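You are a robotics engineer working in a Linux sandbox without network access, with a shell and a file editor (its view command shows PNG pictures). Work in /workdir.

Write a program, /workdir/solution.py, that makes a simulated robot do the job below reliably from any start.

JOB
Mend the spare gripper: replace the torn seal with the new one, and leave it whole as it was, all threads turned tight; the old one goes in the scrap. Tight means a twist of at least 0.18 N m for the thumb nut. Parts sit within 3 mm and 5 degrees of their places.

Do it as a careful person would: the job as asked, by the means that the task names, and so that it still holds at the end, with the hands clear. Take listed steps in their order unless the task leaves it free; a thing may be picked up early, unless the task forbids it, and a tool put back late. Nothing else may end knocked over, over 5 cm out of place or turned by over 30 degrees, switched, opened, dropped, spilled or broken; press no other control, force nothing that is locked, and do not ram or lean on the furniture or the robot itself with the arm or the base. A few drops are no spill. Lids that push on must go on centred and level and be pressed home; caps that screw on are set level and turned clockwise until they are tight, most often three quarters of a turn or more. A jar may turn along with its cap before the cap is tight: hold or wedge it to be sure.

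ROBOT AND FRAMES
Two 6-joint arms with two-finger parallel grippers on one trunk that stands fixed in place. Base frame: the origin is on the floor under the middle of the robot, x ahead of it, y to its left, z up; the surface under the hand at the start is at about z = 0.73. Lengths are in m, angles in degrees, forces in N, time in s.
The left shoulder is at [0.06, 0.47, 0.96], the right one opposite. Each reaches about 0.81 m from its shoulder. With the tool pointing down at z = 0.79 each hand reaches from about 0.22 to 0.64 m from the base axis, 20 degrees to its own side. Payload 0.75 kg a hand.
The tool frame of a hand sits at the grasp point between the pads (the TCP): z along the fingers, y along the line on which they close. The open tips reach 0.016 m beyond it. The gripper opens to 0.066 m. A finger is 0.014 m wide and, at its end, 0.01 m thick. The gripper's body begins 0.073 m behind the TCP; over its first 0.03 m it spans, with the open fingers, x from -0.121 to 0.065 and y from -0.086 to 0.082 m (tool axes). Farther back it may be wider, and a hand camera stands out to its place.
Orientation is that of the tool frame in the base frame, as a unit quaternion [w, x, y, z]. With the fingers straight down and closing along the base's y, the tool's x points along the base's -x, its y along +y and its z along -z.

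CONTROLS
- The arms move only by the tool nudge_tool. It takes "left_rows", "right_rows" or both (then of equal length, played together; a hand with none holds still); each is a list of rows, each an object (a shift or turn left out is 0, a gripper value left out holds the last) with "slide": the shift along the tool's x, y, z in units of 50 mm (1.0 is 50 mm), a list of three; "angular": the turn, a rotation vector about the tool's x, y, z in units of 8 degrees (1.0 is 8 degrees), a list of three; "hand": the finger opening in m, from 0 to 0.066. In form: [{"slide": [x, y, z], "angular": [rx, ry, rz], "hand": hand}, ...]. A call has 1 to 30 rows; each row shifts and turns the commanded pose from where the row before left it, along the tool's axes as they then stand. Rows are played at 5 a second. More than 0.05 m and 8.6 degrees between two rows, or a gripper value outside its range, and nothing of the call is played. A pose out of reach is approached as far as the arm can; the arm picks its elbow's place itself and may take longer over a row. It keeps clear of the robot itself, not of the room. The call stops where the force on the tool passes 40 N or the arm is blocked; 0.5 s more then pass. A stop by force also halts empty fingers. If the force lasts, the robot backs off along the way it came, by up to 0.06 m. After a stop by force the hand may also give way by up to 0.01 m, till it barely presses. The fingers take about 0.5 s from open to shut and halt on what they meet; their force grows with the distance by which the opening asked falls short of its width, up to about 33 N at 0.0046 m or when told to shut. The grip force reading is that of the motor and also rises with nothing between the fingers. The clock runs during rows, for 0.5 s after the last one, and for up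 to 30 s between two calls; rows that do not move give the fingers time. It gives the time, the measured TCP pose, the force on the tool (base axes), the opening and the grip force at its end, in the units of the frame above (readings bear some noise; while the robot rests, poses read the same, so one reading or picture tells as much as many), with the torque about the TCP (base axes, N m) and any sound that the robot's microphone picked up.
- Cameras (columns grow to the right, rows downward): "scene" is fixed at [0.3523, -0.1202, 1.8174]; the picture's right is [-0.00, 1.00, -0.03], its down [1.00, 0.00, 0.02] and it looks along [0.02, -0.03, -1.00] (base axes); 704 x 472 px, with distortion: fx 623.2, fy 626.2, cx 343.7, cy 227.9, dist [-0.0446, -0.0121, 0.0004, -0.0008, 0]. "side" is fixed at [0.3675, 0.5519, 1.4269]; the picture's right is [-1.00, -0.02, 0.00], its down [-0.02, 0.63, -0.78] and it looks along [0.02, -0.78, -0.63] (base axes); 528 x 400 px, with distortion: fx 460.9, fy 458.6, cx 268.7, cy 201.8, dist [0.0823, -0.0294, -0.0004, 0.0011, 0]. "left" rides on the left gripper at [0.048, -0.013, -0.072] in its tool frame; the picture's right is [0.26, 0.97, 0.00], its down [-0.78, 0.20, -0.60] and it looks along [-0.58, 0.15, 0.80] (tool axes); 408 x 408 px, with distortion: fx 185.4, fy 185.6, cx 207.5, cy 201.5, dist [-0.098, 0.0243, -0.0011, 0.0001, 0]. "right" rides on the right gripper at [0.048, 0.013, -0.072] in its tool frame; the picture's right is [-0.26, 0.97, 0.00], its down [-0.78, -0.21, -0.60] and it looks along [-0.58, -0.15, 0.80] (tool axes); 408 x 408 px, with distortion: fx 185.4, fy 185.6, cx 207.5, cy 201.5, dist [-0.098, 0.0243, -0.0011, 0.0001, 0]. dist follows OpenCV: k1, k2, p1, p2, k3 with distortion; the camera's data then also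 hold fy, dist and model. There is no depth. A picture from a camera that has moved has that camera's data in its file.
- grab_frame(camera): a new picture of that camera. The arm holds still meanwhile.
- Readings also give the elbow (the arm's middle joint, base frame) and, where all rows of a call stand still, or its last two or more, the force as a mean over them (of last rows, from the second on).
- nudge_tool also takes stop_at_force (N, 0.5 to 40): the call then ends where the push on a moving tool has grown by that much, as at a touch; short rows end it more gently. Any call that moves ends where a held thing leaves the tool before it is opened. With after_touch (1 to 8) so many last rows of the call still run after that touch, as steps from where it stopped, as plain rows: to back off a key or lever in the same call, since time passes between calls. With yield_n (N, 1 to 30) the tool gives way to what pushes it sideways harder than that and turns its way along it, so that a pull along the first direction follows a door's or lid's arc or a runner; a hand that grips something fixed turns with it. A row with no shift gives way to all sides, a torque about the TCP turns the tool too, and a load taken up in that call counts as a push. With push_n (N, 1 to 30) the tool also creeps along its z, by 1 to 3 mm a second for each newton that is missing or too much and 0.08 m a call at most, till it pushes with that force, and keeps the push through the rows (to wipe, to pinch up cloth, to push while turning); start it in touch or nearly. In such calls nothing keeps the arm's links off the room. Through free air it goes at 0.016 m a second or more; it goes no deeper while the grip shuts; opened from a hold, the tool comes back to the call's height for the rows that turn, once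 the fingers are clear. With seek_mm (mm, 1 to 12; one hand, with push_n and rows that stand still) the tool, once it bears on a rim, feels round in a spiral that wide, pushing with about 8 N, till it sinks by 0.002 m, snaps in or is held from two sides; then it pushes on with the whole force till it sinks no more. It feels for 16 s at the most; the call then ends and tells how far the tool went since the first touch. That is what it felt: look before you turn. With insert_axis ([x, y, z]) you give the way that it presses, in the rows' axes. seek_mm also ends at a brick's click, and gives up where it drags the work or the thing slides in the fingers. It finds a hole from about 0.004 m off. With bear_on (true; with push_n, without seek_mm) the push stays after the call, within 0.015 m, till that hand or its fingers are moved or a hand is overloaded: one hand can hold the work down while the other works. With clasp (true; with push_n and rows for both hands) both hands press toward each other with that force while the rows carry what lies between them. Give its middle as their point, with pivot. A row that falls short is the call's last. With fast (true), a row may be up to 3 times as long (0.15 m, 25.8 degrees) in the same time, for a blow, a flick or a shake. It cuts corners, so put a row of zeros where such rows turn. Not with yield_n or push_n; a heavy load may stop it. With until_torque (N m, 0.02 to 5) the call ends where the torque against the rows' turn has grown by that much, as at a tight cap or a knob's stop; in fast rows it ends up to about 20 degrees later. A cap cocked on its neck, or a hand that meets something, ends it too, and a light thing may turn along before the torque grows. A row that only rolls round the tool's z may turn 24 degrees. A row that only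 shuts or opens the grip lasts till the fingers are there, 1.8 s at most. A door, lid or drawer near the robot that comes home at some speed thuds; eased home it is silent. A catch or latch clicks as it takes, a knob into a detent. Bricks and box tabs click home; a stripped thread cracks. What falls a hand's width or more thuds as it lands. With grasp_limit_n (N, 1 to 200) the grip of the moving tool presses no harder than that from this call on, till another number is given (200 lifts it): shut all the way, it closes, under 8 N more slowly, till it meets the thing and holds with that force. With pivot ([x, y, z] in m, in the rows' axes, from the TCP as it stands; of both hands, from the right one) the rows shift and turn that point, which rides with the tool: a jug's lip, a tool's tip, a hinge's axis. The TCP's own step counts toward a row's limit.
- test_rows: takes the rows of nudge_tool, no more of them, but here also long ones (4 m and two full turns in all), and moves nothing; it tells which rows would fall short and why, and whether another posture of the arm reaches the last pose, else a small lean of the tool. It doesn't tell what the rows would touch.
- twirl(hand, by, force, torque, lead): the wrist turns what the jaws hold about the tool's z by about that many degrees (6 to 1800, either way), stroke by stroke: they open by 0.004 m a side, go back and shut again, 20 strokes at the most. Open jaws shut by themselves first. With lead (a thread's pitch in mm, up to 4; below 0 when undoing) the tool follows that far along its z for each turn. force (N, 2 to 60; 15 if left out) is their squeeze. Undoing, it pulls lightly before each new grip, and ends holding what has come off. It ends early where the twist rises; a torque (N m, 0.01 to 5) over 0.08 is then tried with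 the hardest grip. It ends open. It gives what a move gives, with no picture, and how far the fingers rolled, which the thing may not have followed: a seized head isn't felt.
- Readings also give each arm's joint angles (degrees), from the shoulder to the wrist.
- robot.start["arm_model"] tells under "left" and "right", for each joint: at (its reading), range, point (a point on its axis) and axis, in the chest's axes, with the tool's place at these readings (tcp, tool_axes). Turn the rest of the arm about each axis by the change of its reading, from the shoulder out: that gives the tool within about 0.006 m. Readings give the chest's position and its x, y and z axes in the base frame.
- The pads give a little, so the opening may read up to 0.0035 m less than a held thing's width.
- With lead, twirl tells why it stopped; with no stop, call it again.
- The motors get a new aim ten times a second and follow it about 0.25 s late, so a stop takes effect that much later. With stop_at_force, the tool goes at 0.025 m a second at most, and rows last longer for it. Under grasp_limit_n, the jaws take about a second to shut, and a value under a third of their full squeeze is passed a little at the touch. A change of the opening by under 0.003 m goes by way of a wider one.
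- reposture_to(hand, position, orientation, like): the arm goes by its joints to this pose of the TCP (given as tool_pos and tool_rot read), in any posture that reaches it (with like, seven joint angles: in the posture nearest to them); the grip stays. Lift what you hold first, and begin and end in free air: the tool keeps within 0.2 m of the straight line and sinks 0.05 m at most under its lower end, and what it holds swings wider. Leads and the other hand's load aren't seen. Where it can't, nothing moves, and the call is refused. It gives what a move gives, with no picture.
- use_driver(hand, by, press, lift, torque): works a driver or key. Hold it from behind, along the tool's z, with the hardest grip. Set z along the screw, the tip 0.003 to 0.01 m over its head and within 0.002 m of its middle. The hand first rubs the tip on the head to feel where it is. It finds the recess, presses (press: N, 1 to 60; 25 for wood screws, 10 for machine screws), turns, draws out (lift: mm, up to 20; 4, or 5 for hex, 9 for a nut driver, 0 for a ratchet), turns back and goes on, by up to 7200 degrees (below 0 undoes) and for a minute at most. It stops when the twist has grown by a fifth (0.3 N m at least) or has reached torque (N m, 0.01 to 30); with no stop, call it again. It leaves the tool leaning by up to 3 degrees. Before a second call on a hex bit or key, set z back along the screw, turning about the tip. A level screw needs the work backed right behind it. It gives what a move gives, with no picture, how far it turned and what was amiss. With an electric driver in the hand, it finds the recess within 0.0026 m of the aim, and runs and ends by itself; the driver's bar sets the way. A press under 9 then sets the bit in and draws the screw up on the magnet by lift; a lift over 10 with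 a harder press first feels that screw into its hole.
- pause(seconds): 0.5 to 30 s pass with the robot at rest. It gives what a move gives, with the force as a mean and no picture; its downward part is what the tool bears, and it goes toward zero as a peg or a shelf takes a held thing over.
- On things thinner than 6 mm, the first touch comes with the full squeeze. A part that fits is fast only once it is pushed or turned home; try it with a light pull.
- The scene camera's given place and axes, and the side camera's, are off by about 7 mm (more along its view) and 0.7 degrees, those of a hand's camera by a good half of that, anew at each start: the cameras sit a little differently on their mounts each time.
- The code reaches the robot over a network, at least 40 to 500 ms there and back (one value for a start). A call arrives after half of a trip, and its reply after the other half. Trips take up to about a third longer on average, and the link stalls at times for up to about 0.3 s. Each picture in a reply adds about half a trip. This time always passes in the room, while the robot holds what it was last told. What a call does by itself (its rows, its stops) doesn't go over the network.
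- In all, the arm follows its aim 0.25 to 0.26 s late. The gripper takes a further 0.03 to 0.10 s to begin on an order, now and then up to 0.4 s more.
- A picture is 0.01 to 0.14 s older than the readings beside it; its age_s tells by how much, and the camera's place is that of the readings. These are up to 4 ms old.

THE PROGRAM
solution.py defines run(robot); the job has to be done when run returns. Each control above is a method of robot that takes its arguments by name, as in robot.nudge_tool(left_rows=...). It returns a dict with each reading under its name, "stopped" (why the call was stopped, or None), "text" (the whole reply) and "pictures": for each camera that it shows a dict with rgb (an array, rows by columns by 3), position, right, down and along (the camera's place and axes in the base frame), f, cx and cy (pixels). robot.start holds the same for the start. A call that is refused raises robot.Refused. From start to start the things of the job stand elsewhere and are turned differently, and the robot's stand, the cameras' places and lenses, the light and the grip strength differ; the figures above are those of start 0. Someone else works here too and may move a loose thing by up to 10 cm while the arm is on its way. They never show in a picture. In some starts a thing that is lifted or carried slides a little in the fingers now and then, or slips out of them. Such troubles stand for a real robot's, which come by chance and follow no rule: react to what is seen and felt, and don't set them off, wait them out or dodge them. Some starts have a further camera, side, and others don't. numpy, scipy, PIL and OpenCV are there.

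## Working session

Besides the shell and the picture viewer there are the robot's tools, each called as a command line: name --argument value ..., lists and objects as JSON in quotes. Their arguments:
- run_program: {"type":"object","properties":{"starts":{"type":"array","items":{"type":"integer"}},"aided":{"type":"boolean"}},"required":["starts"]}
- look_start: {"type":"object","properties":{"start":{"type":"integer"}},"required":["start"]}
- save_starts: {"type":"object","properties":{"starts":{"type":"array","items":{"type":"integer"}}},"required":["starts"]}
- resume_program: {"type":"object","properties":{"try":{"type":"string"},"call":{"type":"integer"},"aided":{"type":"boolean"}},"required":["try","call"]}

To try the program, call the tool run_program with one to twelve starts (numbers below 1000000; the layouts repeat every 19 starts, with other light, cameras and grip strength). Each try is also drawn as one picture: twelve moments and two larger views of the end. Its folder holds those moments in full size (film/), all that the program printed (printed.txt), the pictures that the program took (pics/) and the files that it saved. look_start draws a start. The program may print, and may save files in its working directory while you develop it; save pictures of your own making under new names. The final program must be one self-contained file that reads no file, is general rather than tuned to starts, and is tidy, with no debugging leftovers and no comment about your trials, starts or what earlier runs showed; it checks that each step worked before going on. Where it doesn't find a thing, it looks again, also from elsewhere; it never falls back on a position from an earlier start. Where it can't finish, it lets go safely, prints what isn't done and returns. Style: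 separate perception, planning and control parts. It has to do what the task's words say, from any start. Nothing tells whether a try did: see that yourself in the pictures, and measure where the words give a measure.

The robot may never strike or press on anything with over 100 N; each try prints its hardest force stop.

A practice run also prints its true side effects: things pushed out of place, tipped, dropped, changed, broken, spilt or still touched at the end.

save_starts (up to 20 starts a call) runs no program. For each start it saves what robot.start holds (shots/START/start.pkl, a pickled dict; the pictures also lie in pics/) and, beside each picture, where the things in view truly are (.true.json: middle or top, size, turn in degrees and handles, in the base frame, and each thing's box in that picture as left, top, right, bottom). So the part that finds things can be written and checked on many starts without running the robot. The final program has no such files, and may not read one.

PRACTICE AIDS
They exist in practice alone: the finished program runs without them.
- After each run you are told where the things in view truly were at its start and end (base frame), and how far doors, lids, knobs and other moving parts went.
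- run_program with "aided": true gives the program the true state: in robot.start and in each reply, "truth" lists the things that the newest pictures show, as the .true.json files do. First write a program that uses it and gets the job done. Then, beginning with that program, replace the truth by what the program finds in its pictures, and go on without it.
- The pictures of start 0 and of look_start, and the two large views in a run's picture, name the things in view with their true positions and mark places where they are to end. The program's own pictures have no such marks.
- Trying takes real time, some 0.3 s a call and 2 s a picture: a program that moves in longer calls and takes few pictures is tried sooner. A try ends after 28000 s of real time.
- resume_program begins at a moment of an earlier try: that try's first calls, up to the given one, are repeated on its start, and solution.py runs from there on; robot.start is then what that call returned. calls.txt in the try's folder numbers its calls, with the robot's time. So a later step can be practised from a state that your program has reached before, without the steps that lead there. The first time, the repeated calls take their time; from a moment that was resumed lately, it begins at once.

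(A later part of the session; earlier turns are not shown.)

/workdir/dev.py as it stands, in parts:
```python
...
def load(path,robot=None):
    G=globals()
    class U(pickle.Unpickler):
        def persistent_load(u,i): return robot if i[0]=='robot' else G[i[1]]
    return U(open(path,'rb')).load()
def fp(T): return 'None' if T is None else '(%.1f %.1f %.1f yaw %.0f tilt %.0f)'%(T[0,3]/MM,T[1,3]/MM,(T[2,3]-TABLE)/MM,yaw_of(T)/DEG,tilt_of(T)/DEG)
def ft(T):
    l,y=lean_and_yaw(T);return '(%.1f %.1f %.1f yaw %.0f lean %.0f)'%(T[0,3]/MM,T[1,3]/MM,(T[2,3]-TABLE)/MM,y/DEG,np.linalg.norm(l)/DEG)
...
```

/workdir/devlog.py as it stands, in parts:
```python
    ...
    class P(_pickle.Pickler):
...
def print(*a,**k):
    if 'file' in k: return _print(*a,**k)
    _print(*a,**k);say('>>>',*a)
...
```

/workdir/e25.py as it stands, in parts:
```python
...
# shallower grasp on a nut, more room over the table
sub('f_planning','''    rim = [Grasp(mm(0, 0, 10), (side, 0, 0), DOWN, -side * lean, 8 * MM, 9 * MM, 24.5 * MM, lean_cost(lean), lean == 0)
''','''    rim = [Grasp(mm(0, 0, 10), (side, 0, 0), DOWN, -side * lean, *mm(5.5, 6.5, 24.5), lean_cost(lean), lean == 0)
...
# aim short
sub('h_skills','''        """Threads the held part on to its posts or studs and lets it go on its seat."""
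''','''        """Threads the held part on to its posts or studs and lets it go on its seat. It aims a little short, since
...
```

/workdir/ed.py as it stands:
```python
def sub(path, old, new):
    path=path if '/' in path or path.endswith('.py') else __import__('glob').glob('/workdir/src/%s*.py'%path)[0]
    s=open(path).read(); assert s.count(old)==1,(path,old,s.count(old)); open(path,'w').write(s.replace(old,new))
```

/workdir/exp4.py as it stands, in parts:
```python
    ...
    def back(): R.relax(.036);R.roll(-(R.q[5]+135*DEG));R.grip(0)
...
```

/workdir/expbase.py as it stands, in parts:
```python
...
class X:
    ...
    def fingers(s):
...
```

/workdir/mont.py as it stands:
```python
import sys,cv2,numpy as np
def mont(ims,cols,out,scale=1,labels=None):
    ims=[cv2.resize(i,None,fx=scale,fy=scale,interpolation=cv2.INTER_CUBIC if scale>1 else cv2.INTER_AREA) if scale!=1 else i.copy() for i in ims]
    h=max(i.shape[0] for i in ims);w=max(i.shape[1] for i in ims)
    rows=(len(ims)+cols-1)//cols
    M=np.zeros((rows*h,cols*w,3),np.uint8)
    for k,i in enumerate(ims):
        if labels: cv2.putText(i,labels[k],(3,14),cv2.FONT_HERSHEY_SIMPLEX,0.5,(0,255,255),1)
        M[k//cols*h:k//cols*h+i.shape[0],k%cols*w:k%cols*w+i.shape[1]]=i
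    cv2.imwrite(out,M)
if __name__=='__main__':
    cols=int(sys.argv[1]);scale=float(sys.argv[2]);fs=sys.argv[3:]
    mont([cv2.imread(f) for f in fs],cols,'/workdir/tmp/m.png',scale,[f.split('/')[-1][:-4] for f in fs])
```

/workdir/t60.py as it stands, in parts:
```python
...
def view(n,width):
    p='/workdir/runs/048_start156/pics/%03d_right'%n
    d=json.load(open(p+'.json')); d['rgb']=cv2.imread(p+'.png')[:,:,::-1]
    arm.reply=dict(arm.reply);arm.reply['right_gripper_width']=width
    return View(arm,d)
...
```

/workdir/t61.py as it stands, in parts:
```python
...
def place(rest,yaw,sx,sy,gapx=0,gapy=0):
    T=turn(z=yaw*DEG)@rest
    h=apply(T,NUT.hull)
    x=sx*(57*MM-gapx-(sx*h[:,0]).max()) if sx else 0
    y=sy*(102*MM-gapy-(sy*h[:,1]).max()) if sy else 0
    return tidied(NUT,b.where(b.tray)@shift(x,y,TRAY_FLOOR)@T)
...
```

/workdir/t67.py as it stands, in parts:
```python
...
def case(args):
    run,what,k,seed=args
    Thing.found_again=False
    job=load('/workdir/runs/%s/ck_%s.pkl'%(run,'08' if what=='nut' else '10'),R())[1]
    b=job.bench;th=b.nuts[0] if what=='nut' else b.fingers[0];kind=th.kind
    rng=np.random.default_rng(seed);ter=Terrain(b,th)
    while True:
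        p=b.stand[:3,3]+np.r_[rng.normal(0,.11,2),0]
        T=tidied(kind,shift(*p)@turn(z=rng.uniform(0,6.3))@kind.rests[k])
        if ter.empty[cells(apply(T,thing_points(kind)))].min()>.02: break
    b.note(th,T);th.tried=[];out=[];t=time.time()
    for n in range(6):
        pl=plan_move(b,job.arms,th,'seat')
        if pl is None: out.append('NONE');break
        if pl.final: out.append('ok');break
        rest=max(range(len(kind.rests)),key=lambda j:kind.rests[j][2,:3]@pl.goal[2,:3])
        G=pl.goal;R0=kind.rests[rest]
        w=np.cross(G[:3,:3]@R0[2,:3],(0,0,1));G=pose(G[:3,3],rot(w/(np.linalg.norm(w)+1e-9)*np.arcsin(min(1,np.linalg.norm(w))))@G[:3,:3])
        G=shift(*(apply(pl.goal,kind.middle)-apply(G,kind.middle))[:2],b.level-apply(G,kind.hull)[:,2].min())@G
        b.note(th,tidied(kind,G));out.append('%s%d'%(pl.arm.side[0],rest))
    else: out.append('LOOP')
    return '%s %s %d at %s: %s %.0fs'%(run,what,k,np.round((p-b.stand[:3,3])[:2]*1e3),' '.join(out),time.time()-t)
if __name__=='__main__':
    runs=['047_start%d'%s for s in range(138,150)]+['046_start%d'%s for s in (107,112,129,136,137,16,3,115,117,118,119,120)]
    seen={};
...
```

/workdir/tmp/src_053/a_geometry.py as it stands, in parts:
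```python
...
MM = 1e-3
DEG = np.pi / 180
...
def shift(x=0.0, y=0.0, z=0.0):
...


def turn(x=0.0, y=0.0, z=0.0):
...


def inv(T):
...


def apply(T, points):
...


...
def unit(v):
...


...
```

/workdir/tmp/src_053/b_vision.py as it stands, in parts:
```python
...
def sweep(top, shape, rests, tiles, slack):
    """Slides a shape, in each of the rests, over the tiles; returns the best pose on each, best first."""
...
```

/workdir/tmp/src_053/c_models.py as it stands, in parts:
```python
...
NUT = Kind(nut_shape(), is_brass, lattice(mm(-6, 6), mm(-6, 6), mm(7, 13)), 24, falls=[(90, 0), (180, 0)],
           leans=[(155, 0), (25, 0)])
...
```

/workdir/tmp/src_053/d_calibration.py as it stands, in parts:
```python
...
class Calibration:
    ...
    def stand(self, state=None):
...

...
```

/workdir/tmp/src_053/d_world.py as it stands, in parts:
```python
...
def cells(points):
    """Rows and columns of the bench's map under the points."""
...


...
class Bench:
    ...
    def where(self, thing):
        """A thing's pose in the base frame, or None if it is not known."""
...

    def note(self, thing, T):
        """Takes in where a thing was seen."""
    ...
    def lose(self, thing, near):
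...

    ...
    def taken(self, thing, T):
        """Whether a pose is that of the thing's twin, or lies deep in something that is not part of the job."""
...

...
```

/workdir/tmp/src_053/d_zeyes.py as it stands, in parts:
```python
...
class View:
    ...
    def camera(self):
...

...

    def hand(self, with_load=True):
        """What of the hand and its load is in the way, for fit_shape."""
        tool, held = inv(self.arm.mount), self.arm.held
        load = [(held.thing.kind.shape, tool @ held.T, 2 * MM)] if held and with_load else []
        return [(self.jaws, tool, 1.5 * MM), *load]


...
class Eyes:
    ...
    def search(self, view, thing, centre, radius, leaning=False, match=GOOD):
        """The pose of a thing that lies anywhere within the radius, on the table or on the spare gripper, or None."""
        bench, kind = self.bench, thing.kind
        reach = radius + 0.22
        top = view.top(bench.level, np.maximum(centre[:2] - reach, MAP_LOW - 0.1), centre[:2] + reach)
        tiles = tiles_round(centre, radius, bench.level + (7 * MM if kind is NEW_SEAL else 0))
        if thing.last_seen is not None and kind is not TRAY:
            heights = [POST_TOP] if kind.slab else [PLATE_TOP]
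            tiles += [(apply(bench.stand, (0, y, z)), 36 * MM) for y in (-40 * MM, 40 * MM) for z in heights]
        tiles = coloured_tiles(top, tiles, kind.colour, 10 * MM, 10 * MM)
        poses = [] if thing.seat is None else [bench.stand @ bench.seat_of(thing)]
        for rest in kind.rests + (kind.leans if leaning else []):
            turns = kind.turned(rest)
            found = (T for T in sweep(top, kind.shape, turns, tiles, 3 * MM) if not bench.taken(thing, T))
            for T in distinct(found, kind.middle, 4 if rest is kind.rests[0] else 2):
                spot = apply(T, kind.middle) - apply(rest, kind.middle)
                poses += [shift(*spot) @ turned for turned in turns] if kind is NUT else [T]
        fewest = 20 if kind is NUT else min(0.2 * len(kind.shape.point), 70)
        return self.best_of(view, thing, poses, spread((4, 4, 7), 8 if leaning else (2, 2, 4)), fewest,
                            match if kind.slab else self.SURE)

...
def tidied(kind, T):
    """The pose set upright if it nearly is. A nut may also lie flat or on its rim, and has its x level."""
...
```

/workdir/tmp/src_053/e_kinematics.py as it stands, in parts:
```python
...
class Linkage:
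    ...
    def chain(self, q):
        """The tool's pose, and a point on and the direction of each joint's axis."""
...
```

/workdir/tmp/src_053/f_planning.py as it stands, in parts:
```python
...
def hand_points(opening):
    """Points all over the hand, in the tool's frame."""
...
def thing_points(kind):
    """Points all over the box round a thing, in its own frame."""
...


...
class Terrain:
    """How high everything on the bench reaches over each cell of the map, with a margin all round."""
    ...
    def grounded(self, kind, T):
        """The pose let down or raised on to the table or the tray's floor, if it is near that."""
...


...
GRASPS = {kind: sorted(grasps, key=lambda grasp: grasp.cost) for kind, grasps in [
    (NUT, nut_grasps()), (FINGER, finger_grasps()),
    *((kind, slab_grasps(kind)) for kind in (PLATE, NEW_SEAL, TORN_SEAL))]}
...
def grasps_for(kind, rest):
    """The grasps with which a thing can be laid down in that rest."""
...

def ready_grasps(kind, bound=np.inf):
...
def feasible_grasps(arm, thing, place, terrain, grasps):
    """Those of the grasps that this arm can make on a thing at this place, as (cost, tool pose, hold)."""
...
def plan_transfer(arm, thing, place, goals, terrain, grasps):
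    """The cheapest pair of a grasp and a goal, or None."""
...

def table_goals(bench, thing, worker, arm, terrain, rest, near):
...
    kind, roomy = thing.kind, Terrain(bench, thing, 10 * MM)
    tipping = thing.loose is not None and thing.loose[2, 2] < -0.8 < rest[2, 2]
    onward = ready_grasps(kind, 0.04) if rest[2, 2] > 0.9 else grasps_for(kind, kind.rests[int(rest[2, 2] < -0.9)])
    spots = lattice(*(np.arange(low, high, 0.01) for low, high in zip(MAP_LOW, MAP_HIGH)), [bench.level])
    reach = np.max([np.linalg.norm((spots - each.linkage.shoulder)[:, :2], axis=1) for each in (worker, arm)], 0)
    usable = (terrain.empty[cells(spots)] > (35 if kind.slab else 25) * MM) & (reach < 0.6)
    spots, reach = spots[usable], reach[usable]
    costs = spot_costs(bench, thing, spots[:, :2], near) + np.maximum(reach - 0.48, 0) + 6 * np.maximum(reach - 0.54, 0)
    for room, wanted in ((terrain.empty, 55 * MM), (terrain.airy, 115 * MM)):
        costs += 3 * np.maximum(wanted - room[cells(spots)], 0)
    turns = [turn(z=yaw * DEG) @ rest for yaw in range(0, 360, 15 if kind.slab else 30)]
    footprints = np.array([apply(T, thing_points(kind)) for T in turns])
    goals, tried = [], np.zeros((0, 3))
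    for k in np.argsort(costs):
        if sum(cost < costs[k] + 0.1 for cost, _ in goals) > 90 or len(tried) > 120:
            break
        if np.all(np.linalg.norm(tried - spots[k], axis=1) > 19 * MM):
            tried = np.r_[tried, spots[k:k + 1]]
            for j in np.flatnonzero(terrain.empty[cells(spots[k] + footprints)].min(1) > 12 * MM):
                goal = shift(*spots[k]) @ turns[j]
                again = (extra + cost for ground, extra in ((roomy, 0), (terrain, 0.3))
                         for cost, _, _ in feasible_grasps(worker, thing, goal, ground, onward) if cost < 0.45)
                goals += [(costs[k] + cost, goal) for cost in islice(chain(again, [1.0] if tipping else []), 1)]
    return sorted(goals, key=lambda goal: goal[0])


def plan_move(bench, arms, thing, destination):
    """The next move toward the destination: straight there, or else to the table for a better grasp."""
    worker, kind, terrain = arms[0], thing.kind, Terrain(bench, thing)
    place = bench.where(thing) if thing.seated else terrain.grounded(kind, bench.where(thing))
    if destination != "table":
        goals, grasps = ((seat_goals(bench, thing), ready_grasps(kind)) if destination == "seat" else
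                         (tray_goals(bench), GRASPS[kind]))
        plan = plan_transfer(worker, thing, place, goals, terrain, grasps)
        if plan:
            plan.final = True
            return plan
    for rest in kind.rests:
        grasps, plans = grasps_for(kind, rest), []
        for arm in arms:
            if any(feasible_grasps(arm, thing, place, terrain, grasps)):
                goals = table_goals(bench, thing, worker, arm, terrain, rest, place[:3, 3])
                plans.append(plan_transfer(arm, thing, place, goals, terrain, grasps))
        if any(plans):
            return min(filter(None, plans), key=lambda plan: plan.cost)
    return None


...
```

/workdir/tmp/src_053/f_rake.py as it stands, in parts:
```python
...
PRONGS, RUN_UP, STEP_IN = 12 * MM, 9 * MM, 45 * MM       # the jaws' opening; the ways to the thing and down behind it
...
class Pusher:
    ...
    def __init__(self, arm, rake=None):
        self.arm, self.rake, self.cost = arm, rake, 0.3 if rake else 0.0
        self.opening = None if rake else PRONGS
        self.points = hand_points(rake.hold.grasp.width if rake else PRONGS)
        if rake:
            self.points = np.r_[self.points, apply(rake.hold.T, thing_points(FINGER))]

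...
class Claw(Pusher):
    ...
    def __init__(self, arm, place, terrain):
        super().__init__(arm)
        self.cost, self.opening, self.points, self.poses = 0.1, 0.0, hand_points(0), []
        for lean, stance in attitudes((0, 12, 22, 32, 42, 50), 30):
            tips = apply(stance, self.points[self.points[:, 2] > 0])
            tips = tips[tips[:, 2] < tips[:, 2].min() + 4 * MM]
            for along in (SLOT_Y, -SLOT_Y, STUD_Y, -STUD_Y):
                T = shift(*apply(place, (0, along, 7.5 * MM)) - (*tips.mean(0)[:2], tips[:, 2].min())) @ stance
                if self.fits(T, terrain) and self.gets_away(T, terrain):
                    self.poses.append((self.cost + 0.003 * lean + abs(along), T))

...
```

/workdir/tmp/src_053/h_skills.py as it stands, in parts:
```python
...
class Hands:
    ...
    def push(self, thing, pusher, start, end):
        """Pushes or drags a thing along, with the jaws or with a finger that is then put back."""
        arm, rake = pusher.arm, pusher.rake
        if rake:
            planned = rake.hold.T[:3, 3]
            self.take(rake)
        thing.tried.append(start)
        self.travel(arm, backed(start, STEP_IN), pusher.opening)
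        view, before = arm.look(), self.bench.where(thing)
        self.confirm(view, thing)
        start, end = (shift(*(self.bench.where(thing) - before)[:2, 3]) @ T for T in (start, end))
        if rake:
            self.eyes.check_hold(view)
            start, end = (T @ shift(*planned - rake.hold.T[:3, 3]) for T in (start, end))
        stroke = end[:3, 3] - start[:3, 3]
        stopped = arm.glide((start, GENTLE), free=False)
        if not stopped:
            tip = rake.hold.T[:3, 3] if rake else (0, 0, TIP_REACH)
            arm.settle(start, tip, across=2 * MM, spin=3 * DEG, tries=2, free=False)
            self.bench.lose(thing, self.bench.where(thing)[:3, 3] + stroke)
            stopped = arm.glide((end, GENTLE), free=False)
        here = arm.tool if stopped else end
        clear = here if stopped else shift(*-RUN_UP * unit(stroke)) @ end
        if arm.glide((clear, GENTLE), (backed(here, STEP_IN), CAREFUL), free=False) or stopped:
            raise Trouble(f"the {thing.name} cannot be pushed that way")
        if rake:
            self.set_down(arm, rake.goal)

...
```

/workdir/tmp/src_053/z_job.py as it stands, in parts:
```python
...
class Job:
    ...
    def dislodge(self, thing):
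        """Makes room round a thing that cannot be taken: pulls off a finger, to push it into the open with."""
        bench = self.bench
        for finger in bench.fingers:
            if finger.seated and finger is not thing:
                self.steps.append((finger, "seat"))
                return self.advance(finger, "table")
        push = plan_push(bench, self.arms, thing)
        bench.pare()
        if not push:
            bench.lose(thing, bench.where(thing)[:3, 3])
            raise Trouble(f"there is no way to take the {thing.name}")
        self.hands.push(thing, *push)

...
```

View /workdir/tmp/m.png

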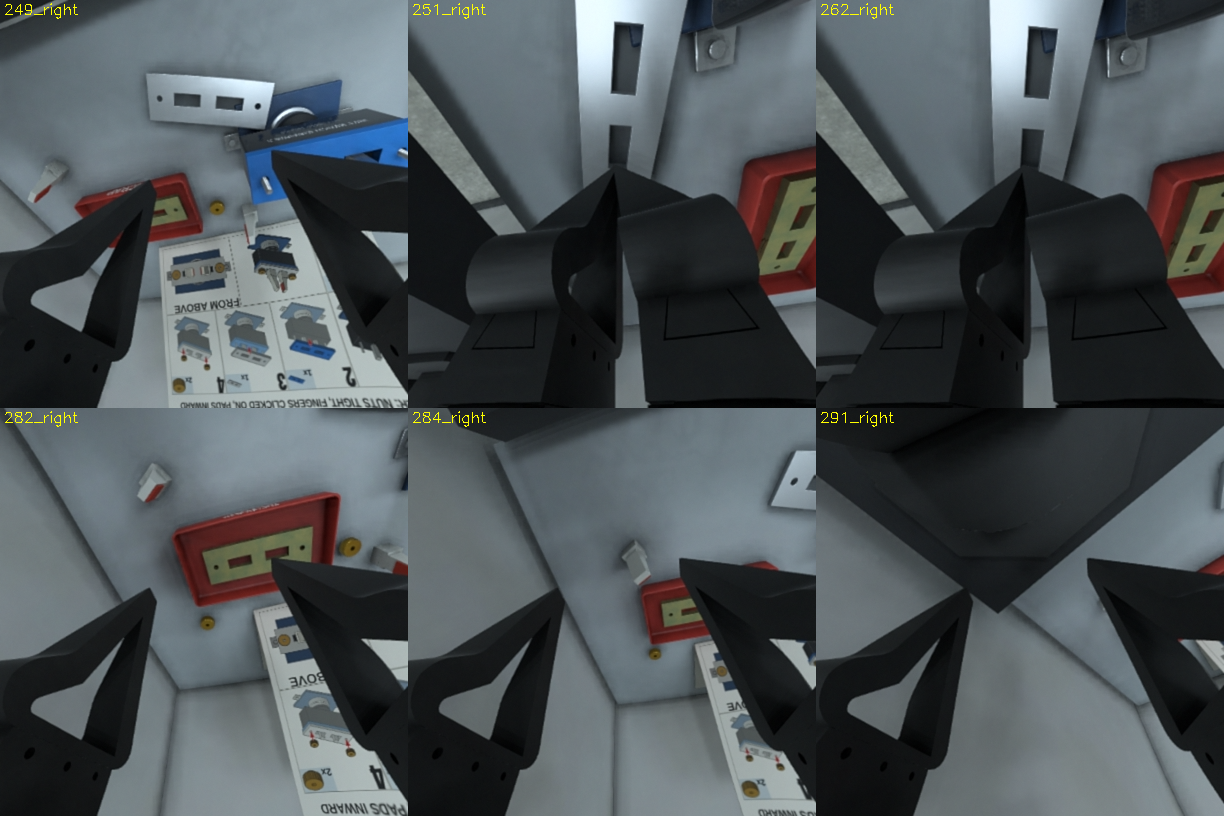

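```bash
cd /workdir && python3 - <<'E'
from ed import sub
sub('d_zeyes', """            found = (T for T in sweep(top, kind.shape, turns, tiles, 3 * MM) if not bench.taken(thing, T))
""", """            found = (T for T in sweep(top, kind.shape, turns, tiles, 3 * MM)
                     if not bench.taken(thing, T) and not (kind.slab and view.edge_on(T)))
""")
sub('d_zeyes', """    def hand(self, with_load=True):
""", """    def edge_on(self, T):
        \"\"\"Whether a slab at this pose would show so little of its face that any straight edge could pass for it.\"\"\"
        return abs(unit(T[:3, 3] - self.camera[:3, 3]) @ T[:3, 2]) < np.sin(17 * DEG)

    def hand(self, with_load=True):
""")
sub('f_planning', """def table_goals(bench, thing, worker, arm, terrain, rest, near):
    \"\"\"Poses on the bare table that the arm reaches, and from which the worker can take the thing on. To tip an
    upturned thing on to its side, any pose will do at a pinch.\"\"\"
""", """def table_goals(bench, thing, worker, arm, terrain, rest, near, all_over=False):
    \"\"\"Poses on the bare table that the arm reaches, and from which the worker can take the thing on: the best, or some
    from all over it. To tip an upturned thing on to its side, any pose will do at a pinch.\"\"\"
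""")
sub('f_planning', """        if sum(cost < costs[k] + 0.1 for cost, _ in goals) > 90 or len(tried) > 120:
            break
        if np.all(np.linalg.norm(tried - spots[k], axis=1) > 19 * MM):
""", """        if len(tried) > 120 or (not all_over and sum(cost < costs[k] + 0.1 for cost, _ in goals) > 90):
            break
        if np.all(np.linalg.norm(tried - spots[k], axis=1) > (29 if all_over else 19) * MM):
""")
sub('f_planning', """    for rest in kind.rests:
        grasps, plans = grasps_for(kind, rest), []
""", """    for rest, all_over in product(kind.rests, (False, True)):
        grasps, plans = grasps_for(kind, rest), []
""")
sub('f_planning', """                goals = table_goals(bench, thing, worker, arm, terrain, rest, place[:3, 3])
""", """                goals = table_goals(bench, thing, worker, arm, terrain, rest, place[:3, 3], all_over)
""")
sub('f_rake', """        self.opening = None if rake else PRONGS
""", """        self.opening, self.press = None if rake else PRONGS, 0.0
""")
sub('f_rake', """        self.cost, self.opening, self.points, self.poses = 0.1, 0.0, hand_points(0), []
""", """        self.cost, self.opening, self.press, self.points, self.poses = 0.1, 0.0, 2 * MM, hand_points(0), []
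""")
sub('h_skills', """        \"\"\"Pushes or drags a thing along, with the jaws or with a finger that is then put back.\"\"\"
""", """        \"\"\"Pushes or drags a thing along, with the jaws or with a finger that is then put back. A claw bears on it the
        harder, the more often it has been tried.\"\"\"
""")
sub('h_skills', """        start, end = (shift(*(self.bench.where(thing) - before)[:2, 3]) @ T for T in (start, end))
""", """        move = shift(*(self.bench.where(thing) - before)[:2, 3], -pusher.press * min(len(thing.tried), 4))
        start, end = move @ start, move @ end
""")
sub('z_job', """        if not push:
            bench.lose(thing, bench.where(thing)[:3, 3])
""", """        if not push:
            thing.tried.append(bench.where(thing))
            bench.lose(thing, bench.where(thing)[:3, 3])
""")
E
awk 'length>120{print FILENAME": "FNR": "length}' src/*.py
sed -i "s|runs=\['047_start%d'%s for s in range(138,150)\]|runs=['053_start0','053_start2','053_start18']+['047_start%d'%s for s in range(138,150)]|; s|if ter.empty\[cells(apply(T,thing_points(kind)))\].min()>.02: break|if ter.empty[cells(apply(T,thing_points(kind)))].min()>.02 and any(any(feasible_grasps(a,th,T,ter,GRASPS[kind])) for a in job.arms): break|" t67.py
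cat > t68.py <<'E'
from t67 import *
with Pool(2) as P:
    for s in P.imap(case,[(r,'nut',k,seed) for r in ('053_start21','053_start2') for k in (1,2) for seed in range(4)]): print(s,flush=True)
E
OMP_NUM_THREADS=1 timeout 570 python3 t68.py
```

```text
053_start21 nut 1 at [ 45. 115.]: l1 r0 ok 7s
053_start21 nut 1 at [ 73. 168.]: r0 ok 2s
053_start21 nut 1 at [ -84. -119.]: r1 r0 ok 11s
053_start21 nut 1 at [ -49. -118.]: r1 r0 ok 9s
053_start21 nut 2 at [ -48. -129.]: r1 r0 ok 8s
053_start21 nut 2 at [ 73. 168.]: r1 r0 ok 10s
053_start21 nut 2 at [-61. 108.]: l1 r0 ok 4s
053_start21 nut 2 at [ -49. -118.]: r1 r0 ok 8s
053_start2 nut 1 at [ 45. 115.]: l1 r0 ok 3s
053_start2 nut 1 at [ 73. 168.]: r0 ok 1s
053_start2 nut 1 at [ -84. -119.]: r1 r0 ok 8s
053_start2 nut 1 at [ 225. -281.]: r1 r0 ok 7s
053_start2 nut 2 at [ 45. 115.]: l1 r0 ok 3s
053_start2 nut 2 at [ 73. 168.]: r1 r0 ok 9s
053_start2 nut 2 at [-61. 108.]: l1 r0 ok 3s
053_start2 nut 2 at [ 225. -281.]: r2 r1 r0 ok 14s
```

```bash
cd /workdir && cat > t69.py <<'E'
from dev import *
import time
class R: pass
job=load('/workdir/runs/053_start21/ck_08.pkl',R())[1]
b=job.bench;th=b.nuts[0]
for T in (b.where(th),tidied(NUT,shift(.580,-.510,b.level)@turn(z=np.pi)@NUT.rests[1])):
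    b.note(th,T);t=time.time();p=plan_move(b,job.arms,th,'seat');print(fp(T),p.arm.side,'%.2f'%p.cost,ft(p.tool),fp(p.goal),ft(p.goal@inv(p.hold.T)),'%.0fs'%(time.time()-t))
E
OMP_NUM_THREADS=1 python3 t69.py; (OMP_NUM_THREADS=1 python3 t67.py nut "[1,1,2,2]" 4 > tmp/chain_nut.txt; OMP_NUM_THREADS=1 python3 t67.py finger "[1,2,3,4]" 5 > tmp/chain_finger.txt; for f in tmp/chain_nut.txt tmp/chain_finger.txt; do awk '{c[$(NF-1)]++} /LOOP|NONE/ || NF>11 {print} END{for(k in c)print k,c[k]}' $f; done)
```

```text
(323.1 -285.4 17.2 yaw 0 tilt 180) right 1.68 (323.1 -294.3 19.8 yaw -90 lean 35) (593.4 -466.2 18.8 yaw 60 tilt 107) (593.4 -466.2 28.0 yaw -30 lean 38) 7s
(580.0 -518.0 13.3 yaw 180 tilt 90) right 0.86 (580.0 -502.0 21.9 yaw -90 lean 35) (338.6 -417.6 3.5 yaw 30 tilt 20) (337.3 -415.4 21.5 yaw 120 lean 35) 2s
[0, 1, 2, 3, 4, 5, 6, 7, 8, 9, 10, 11, 12, 13, 14, 15, 16, 17, 18]
053_start0 nut 2 at [ 98. 139.]: l1 r1 r0 ok 11s
047_start140 nut 2 at [ 68. 158.]: l1 l1 r0 ok 8s
047_start142 nut 2 at [ -11. -176.]: r2 r1 r0 ok 18s
047_start144 nut 2 at [ 59. 120.]: l1 r1 r0 ok 12s
047_start145 nut 2 at [  4. 130.]: r1 r1 r0 ok 18s
047_start145 nut 2 at [-71. 141.]: l1 l2 r1 r1 r0 ok 40s
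047_start147 nut 2 at [  33. -131.]: r2 r1 r0 ok 9s
046_start112 nut 2 at [ -9. 164.]: l1 r1 r0 ok 12s
17, 1
ok 76
[0, 1, 2, 3, 4, 5, 6, 7, 8, 9, 10, 11, 12, 13, 14, 15, 16, 17, 18]
053_start2 finger 3 at [-91. -74.]: NONE 5s
046_start136 finger 1 at [ 88. 105.]: NONE 0s
046_start136 finger 4 at [102. 212.]: NONE 0s
046_start137 finger 1 at [-95. 293.]: NONE 1s
047_start138 finger 4 at [ 39. 139.]: NONE 1s
047_start140 finger 1 at [-53. 142.]: NONE 2s
047_start140 finger 4 at [ -30. -166.]: NONE 3s
047_start143 finger 1 at [-55. 337.]: NONE 1s
047_start143 finger 3 at [ 83. 208.]: NONE 1s
047_start143 finger 4 at [112. -61.]: NONE 3s
047_start144 finger 1 at [ 62. 207.]: NONE 1s
047_start144 finger 4 at [ -98. -100.]: NONE 2s
047_start145 finger 1 at [-102.  103.]: NONE 1s
047_start145 finger 2 at [-72. 118.]: NONE 1s
047_start145 finger 4 at [ 87. 233.]: NONE 1s
047_start147 finger 4 at [96. 99.]: NONE 1s
047_start148 finger 1 at [ 78. 137.]: NONE 1s
047_start148 finger 4 at [ 46. 182.]: NONE 1s
047_start149 finger 4 at [-19. 170.]: NONE 3s
NONE 19
17, 1
ok 57
```

```bash
cd /workdir && awk '/finger/{s=""; for(i=1;i<=NF;i++) if($i ~ /^[rl][0-9]$|ok|NONE/) s=s" "$i; c[$3":"s]++} END{for(k in c) print k, c[k]}' tmp/chain_finger.txt | sort; cat > t70.py <<'E'
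from t67 import *
from collections import Counter
def show(run,k,p,seed):
    job=load('/workdir/runs/%s/ck_10.pkl'%run,R())[1]
    b=job.bench;th=b.fingers[0];kind=th.kind
    rng=np.random.default_rng(seed);ter=Terrain(b,th)
    while True:
        p=b.stand[:3,3]+np.r_[rng.normal(0,.11,2),0]
        T=tidied(kind,shift(*p)@turn(z=rng.uniform(0,6.3))@kind.rests[k])
        if ter.empty[cells(apply(T,thing_points(kind)))].min()>.02 and any(any(feasible_grasps(a,th,T,ter,GRASPS[kind])) for a in job.arms): break
    b.note(th,T);print(run,k,(p-b.stand[:3,3])*1e3)
    place=ter.grounded(kind,T)
    for j,rest in enumerate(kind.rests):
        for a in job.arms:
            fg=list(feasible_grasps(a,th,place,ter,grasps_for(kind,rest)))
            if fg:
                goals=table_goals(b,th,job.arms[0],a,ter,rest,place[:3,3],True)
                print('  rest',j,a.side,len(fg),'grasps',len(goals),'goals',bool(plan_transfer(a,th,place,goals,ter,grasps_for(kind,rest))))
for run,k in (('046_start136',1),('046_start136',4),('047_start145',2),('053_start2',3),('047_start140',4)):
    l=int(run.split('start')[1])%19;show(run,k,None,5000+10*l+k-1)
E
OMP_NUM_THREADS=1 python3 t70.py
```

```text
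1: NONE 7
1: l0 ok 3
1: r0 ok 2
1: r1 r0 ok 7
2: NONE 1
2: l0 ok 7
2: r0 ok 4
2: r2 r0 ok 7
3: NONE 2
3: l0 ok 6
3: r0 ok 4
3: r3 r0 ok 7
4: NONE 9
4: l0 ok 2
4: r4 r0 ok 8
046_start136 1 [ 88.36 104.74   0.  ]
  rest 1 left 9 grasps 0 goals False
046_start136 4 [101.78 212.22   0.  ]
  rest 4 left 28 grasps 0 goals False
047_start145 2 [-72.03 117.56   0.  ]
  rest 2 left 3 grasps 0 goals False
053_start2 3 [-91.03 -74.23   0.  ]
  rest 3 right 1 grasps 122 goals False
047_start140 4 [ -29.89 -166.04    0.  ]
  rest 4 right 22 grasps 0 goals False
```

```bash
cd /workdir && python3 - <<'E'
from ed import sub
sub('a_geometry',"from itertools import chain, islice, product, takewhile","from itertools import islice, product, takewhile")
sub('f_planning', """    \"\"\"Poses on the bare table that the arm reaches, and from which the worker can take the thing on: the best, or some
    from all over it. To tip an upturned thing on to its side, any pose will do at a pinch.\"\"\"
    kind, roomy = thing.kind, Terrain(bench, thing, 10 * MM)
    tipping = thing.loose is not None and thing.loose[2, 2] < -0.8 < rest[2, 2]
    onward = ready_grasps(kind, 0.04) if rest[2, 2] > 0.9 else grasps_for(kind, kind.rests[int(rest[2, 2] < -0.9)])
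""", """    \"\"\"Poses on the bare table that the arm reaches, and from which the worker can take the thing on: the best, or some
    from all over it. Of those, any from which it can be moved will do to hand it over or to tip an upturned one.\"\"\"
    kind = thing.kind
    onward = ready_grasps(kind, 0.04) if rest[2, 2] > 0.9 else grasps_for(kind, kind.rests[int(rest[2, 2] < -0.9)])
    takings = [(0.0, Terrain(bench, thing, 10 * MM), onward), (0.3, terrain, onward)]
    if all_over and (arm is not worker or bench.where(thing)[2, 2] < -0.8 < rest[2, 2]):
        takings.append((1.0, terrain, grasps_for(kind, rest)))
""")
sub('f_planning', """                again = (extra + cost for ground, extra in ((roomy, 0), (terrain, 0.3))
                         for cost, _, _ in feasible_grasps(worker, thing, goal, ground, onward) if cost < 0.45)
                goals += [(costs[k] + cost, goal) for cost in islice(chain(again, [1.0] if tipping else []), 1)]
""", """                again = (extra + cost for extra, ground, grasps in takings
                         for cost, _, _ in feasible_grasps(worker, thing, goal, ground, grasps)
                         if all_over or cost < 0.45)
                goals += [(costs[k] + cost, goal) for cost in islice(again, 1)]
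""")
E
awk 'length>120{print FILENAME": "FNR": "length}' src/*.py
OMP_NUM_THREADS=1 timeout 570 python3 t67.py finger "[1,2,3,4]" 5 > tmp/chain_finger.txt;  awk '/finger/{s=""; for(i=1;i<=NF;i++) if($i ~ /^[rl][0-9]$|ok|NONE|LOOP/) s=s" "$i; c[$3":"s]++} END{for(k in c) print k, c[k]}' tmp/chain_finger.txt | sort; grep -E "NONE|LOOP" tmp/chain_finger.txt; awk '{print $NF}' tmp/chain_finger.txt | sort -n | tail -3
```

```text
1: l0 ok 3
1: l1 r0 ok 2
1: l1 r1 r0 ok 5
1: r0 ok 2
1: r1 r0 ok 7
2: l0 ok 7
2: l2 r2 r0 ok 1
2: r0 ok 4
2: r2 r0 ok 7
3: l0 ok 6
3: l3 r3 r0 ok 1
3: r0 ok 4
3: r3 r0 ok 8
4: NONE 1
4: l0 ok 2
4: l4 r4 r0 ok 5
4: r4 r0 ok 11
047_start143 finger 4 at [112. -61.]: NONE 2s
6s
6s
18]
```

```bash
cd /workdir && ls && cat build.sh && wc -l src/* && diff -r src tmp/src_053 | head -200
```

```text
__pycache__
build.sh
calls.py
dev.py
dev.txt
devlog.py
e1.py
e10.py
e11.py
e12.py
e13.py
e14.py
e15.py
e16.py
e17.py
e18.py
e19.py
e2.py
e20.py
e21.py
e22.py
e23.py
e24.py
e25.py
e26.py
e3.py
e4.py
e5.py
e6.py
e7.py
e8.py
e9.py
ed.py
exp1.py
exp2.py
exp3.py
exp4.py
exp5.py
expbase.py
jfit.py
kin_dev.py
lg.sh
model_dev.py
mont.py
off.py
pics
pv.py
runs
shots
solution.py
src
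start0
t1.py
t10.py
t11.py
t12.py
t12b.py
t13.py
t14.py
t15.py
t16.py
t17.py
t18.py
t19.py
t2.py
t20.py
t21.py
t22.py
t23.py
t24.py
t25.py
t26.py
t27.py
t28.py
t29.py
t3.py
t30.py
t31.py
t32.py
t33.py
t34.py
t35.py
t36.py
t37.py
t38.py
t39.py
t4.py
t40.py
t41.py
t42.py
t43.py
t44.py
t45.py
t46.py
t47.py
t48.py
t49.py
t5.py
t50.py
t51.py
t52.py
t6.py
t60.py
t61.py
t62.py
t63.py
t64.py
t65.py
t66.py
t67.py
t68.py
t69.py
t7.py
t70.py
t8.py
t9.py
tmp
x_ck.py
x_ds.py
x_hook.py
x_lean.py
x_monkey.py
x_r.py
x_res.py
x_short.py
x_survey.py
x_tray.py
#!/bin/bash
# usage: build.sh main.py [...]  (dev)   |  build.sh final
cd /workdir
if [ "$1" = final ]; then cat src/[a-z]_*.py > solution.py; else cat src/[a-z]_*.py devlog.py "$@" > solution.py; fi
python3 -m py_compile solution.py
   116 src/a_geometry.py
   386 src/b_vision.py
   161 src/c_models.py
    94 src/d_calibration.py
   189 src/d_world.py
   266 src/d_zeyes.py
    86 src/e_kinematics.py
   449 src/f_planning.py
   142 src/f_rake.py
   221 src/g_arm.py
   325 src/h_skills.py
   163 src/z_job.py
  2598 total
diff -r src/a_geometry.py tmp/src_053/a_geometry.py
10c10
< from itertools import islice, product, takewhile
---
> from itertools import chain, islice, product, takewhile
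diff -r src/d_zeyes.py tmp/src_053/d_zeyes.py
22,25d21
<     def edge_on(self, T):
<         """Whether a slab at this pose would show so little of its face that any straight edge could pass for it."""
<         return abs(unit(T[:3, 3] - self.camera[:3, 3]) @ T[:3, 2]) < np.sin(17 * DEG)
< 
224,225c220
<             found = (T for T in sweep(top, kind.shape, turns, tiles, 3 * MM)
<                      if not bench.taken(thing, T) and not (kind.slab and view.edge_on(T)))
---
>             found = (T for T in sweep(top, kind.shape, turns, tiles, 3 * MM) if not bench.taken(thing, T))
diff -r src/f_planning.py tmp/src_053/f_planning.py
307,310c307,311
< def table_goals(bench, thing, worker, arm, terrain, rest, near, all_over=False):
<     """Poses on the bare table that the arm reaches, and from which the worker can take the thing on: the best, or some
<     from all over it. Of those, any from which it can be moved will do to hand it over or to tip an upturned one."""
<     kind = thing.kind
---
> def table_goals(bench, thing, worker, arm, terrain, rest, near):
>     """Poses on the bare table that the arm reaches, and from which the worker can take the thing on. To tip an
>     upturned thing on to its side, any pose will do at a pinch."""
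>     kind, roomy = thing.kind, Terrain(bench, thing, 10 * MM)
>     tipping = thing.loose is not None and thing.loose[2, 2] < -0.8 < rest[2, 2]
312,314d312
<     takings = [(0.0, Terrain(bench, thing, 10 * MM), onward), (0.3, terrain, onward)]
<     if all_over and (arm is not worker or bench.where(thing)[2, 2] < -0.8 < rest[2, 2]):
<         takings.append((1.0, terrain, grasps_for(kind, rest)))
326c324
<         if len(tried) > 120 or (not all_over and sum(cost < costs[k] + 0.1 for cost, _ in goals) > 90):
---
>         if sum(cost < costs[k] + 0.1 for cost, _ in goals) > 90 or len(tried) > 120:
328c326
<         if np.all(np.linalg.norm(tried - spots[k], axis=1) > (29 if all_over else 19) * MM):
---
>         if np.all(np.linalg.norm(tried - spots[k], axis=1) > 19 * MM):
332,335c330,332
<                 again = (extra + cost for extra, ground, grasps in takings
<                          for cost, _, _ in feasible_grasps(worker, thing, goal, ground, grasps)
<                          if all_over or cost < 0.45)
<                 goals += [(costs[k] + cost, goal) for cost in islice(again, 1)]
---
>                 again = (extra + cost for ground, extra in ((roomy, 0), (terrain, 0.3))
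>                          for cost, _, _ in feasible_grasps(worker, thing, goal, ground, onward) if cost < 0.45)
>                 goals += [(costs[k] + cost, goal) for cost in islice(chain(again, [1.0] if tipping else []), 1)]
350c347
<     for rest, all_over in product(kind.rests, (False, True)):
---
>     for rest in kind.rests:
354c351
<                 goals = table_goals(bench, thing, worker, arm, terrain, rest, place[:3, 3], all_over)
---
>                 goals = table_goals(bench, thing, worker, arm, terrain, rest, place[:3, 3])
diff -r src/f_rake.py tmp/src_053/f_rake.py
28c28
<         self.opening, self.press = None if rake else PRONGS, 0.0
---
>         self.opening = None if rake else PRONGS
63c63
<         self.cost, self.opening, self.press, self.points, self.poses = 0.1, 0.0, 2 * MM, hand_points(0), []
---
>         self.cost, self.opening, self.points, self.poses = 0.1, 0.0, hand_points(0), []
diff -r src/h_skills.py tmp/src_053/h_skills.py
204,205c204
<         """Pushes or drags a thing along, with the jaws or with a finger that is then put back. A claw bears on it the
<         harder, the more often it has been tried."""
---
>         """Pushes or drags a thing along, with the jaws or with a finger that is then put back."""
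214,215c213
<         move = shift(*(self.bench.where(thing) - before)[:2, 3], -pusher.press * min(len(thing.tried), 4))
<         start, end = move @ start, move @ end
---
>         start, end = (shift(*(self.bench.where(thing) - before)[:2, 3]) @ T for T in (start, end))
diff -r src/z_job.py tmp/src_053/z_job.py
115d114
<             thing.tried.append(bench.where(thing))
```

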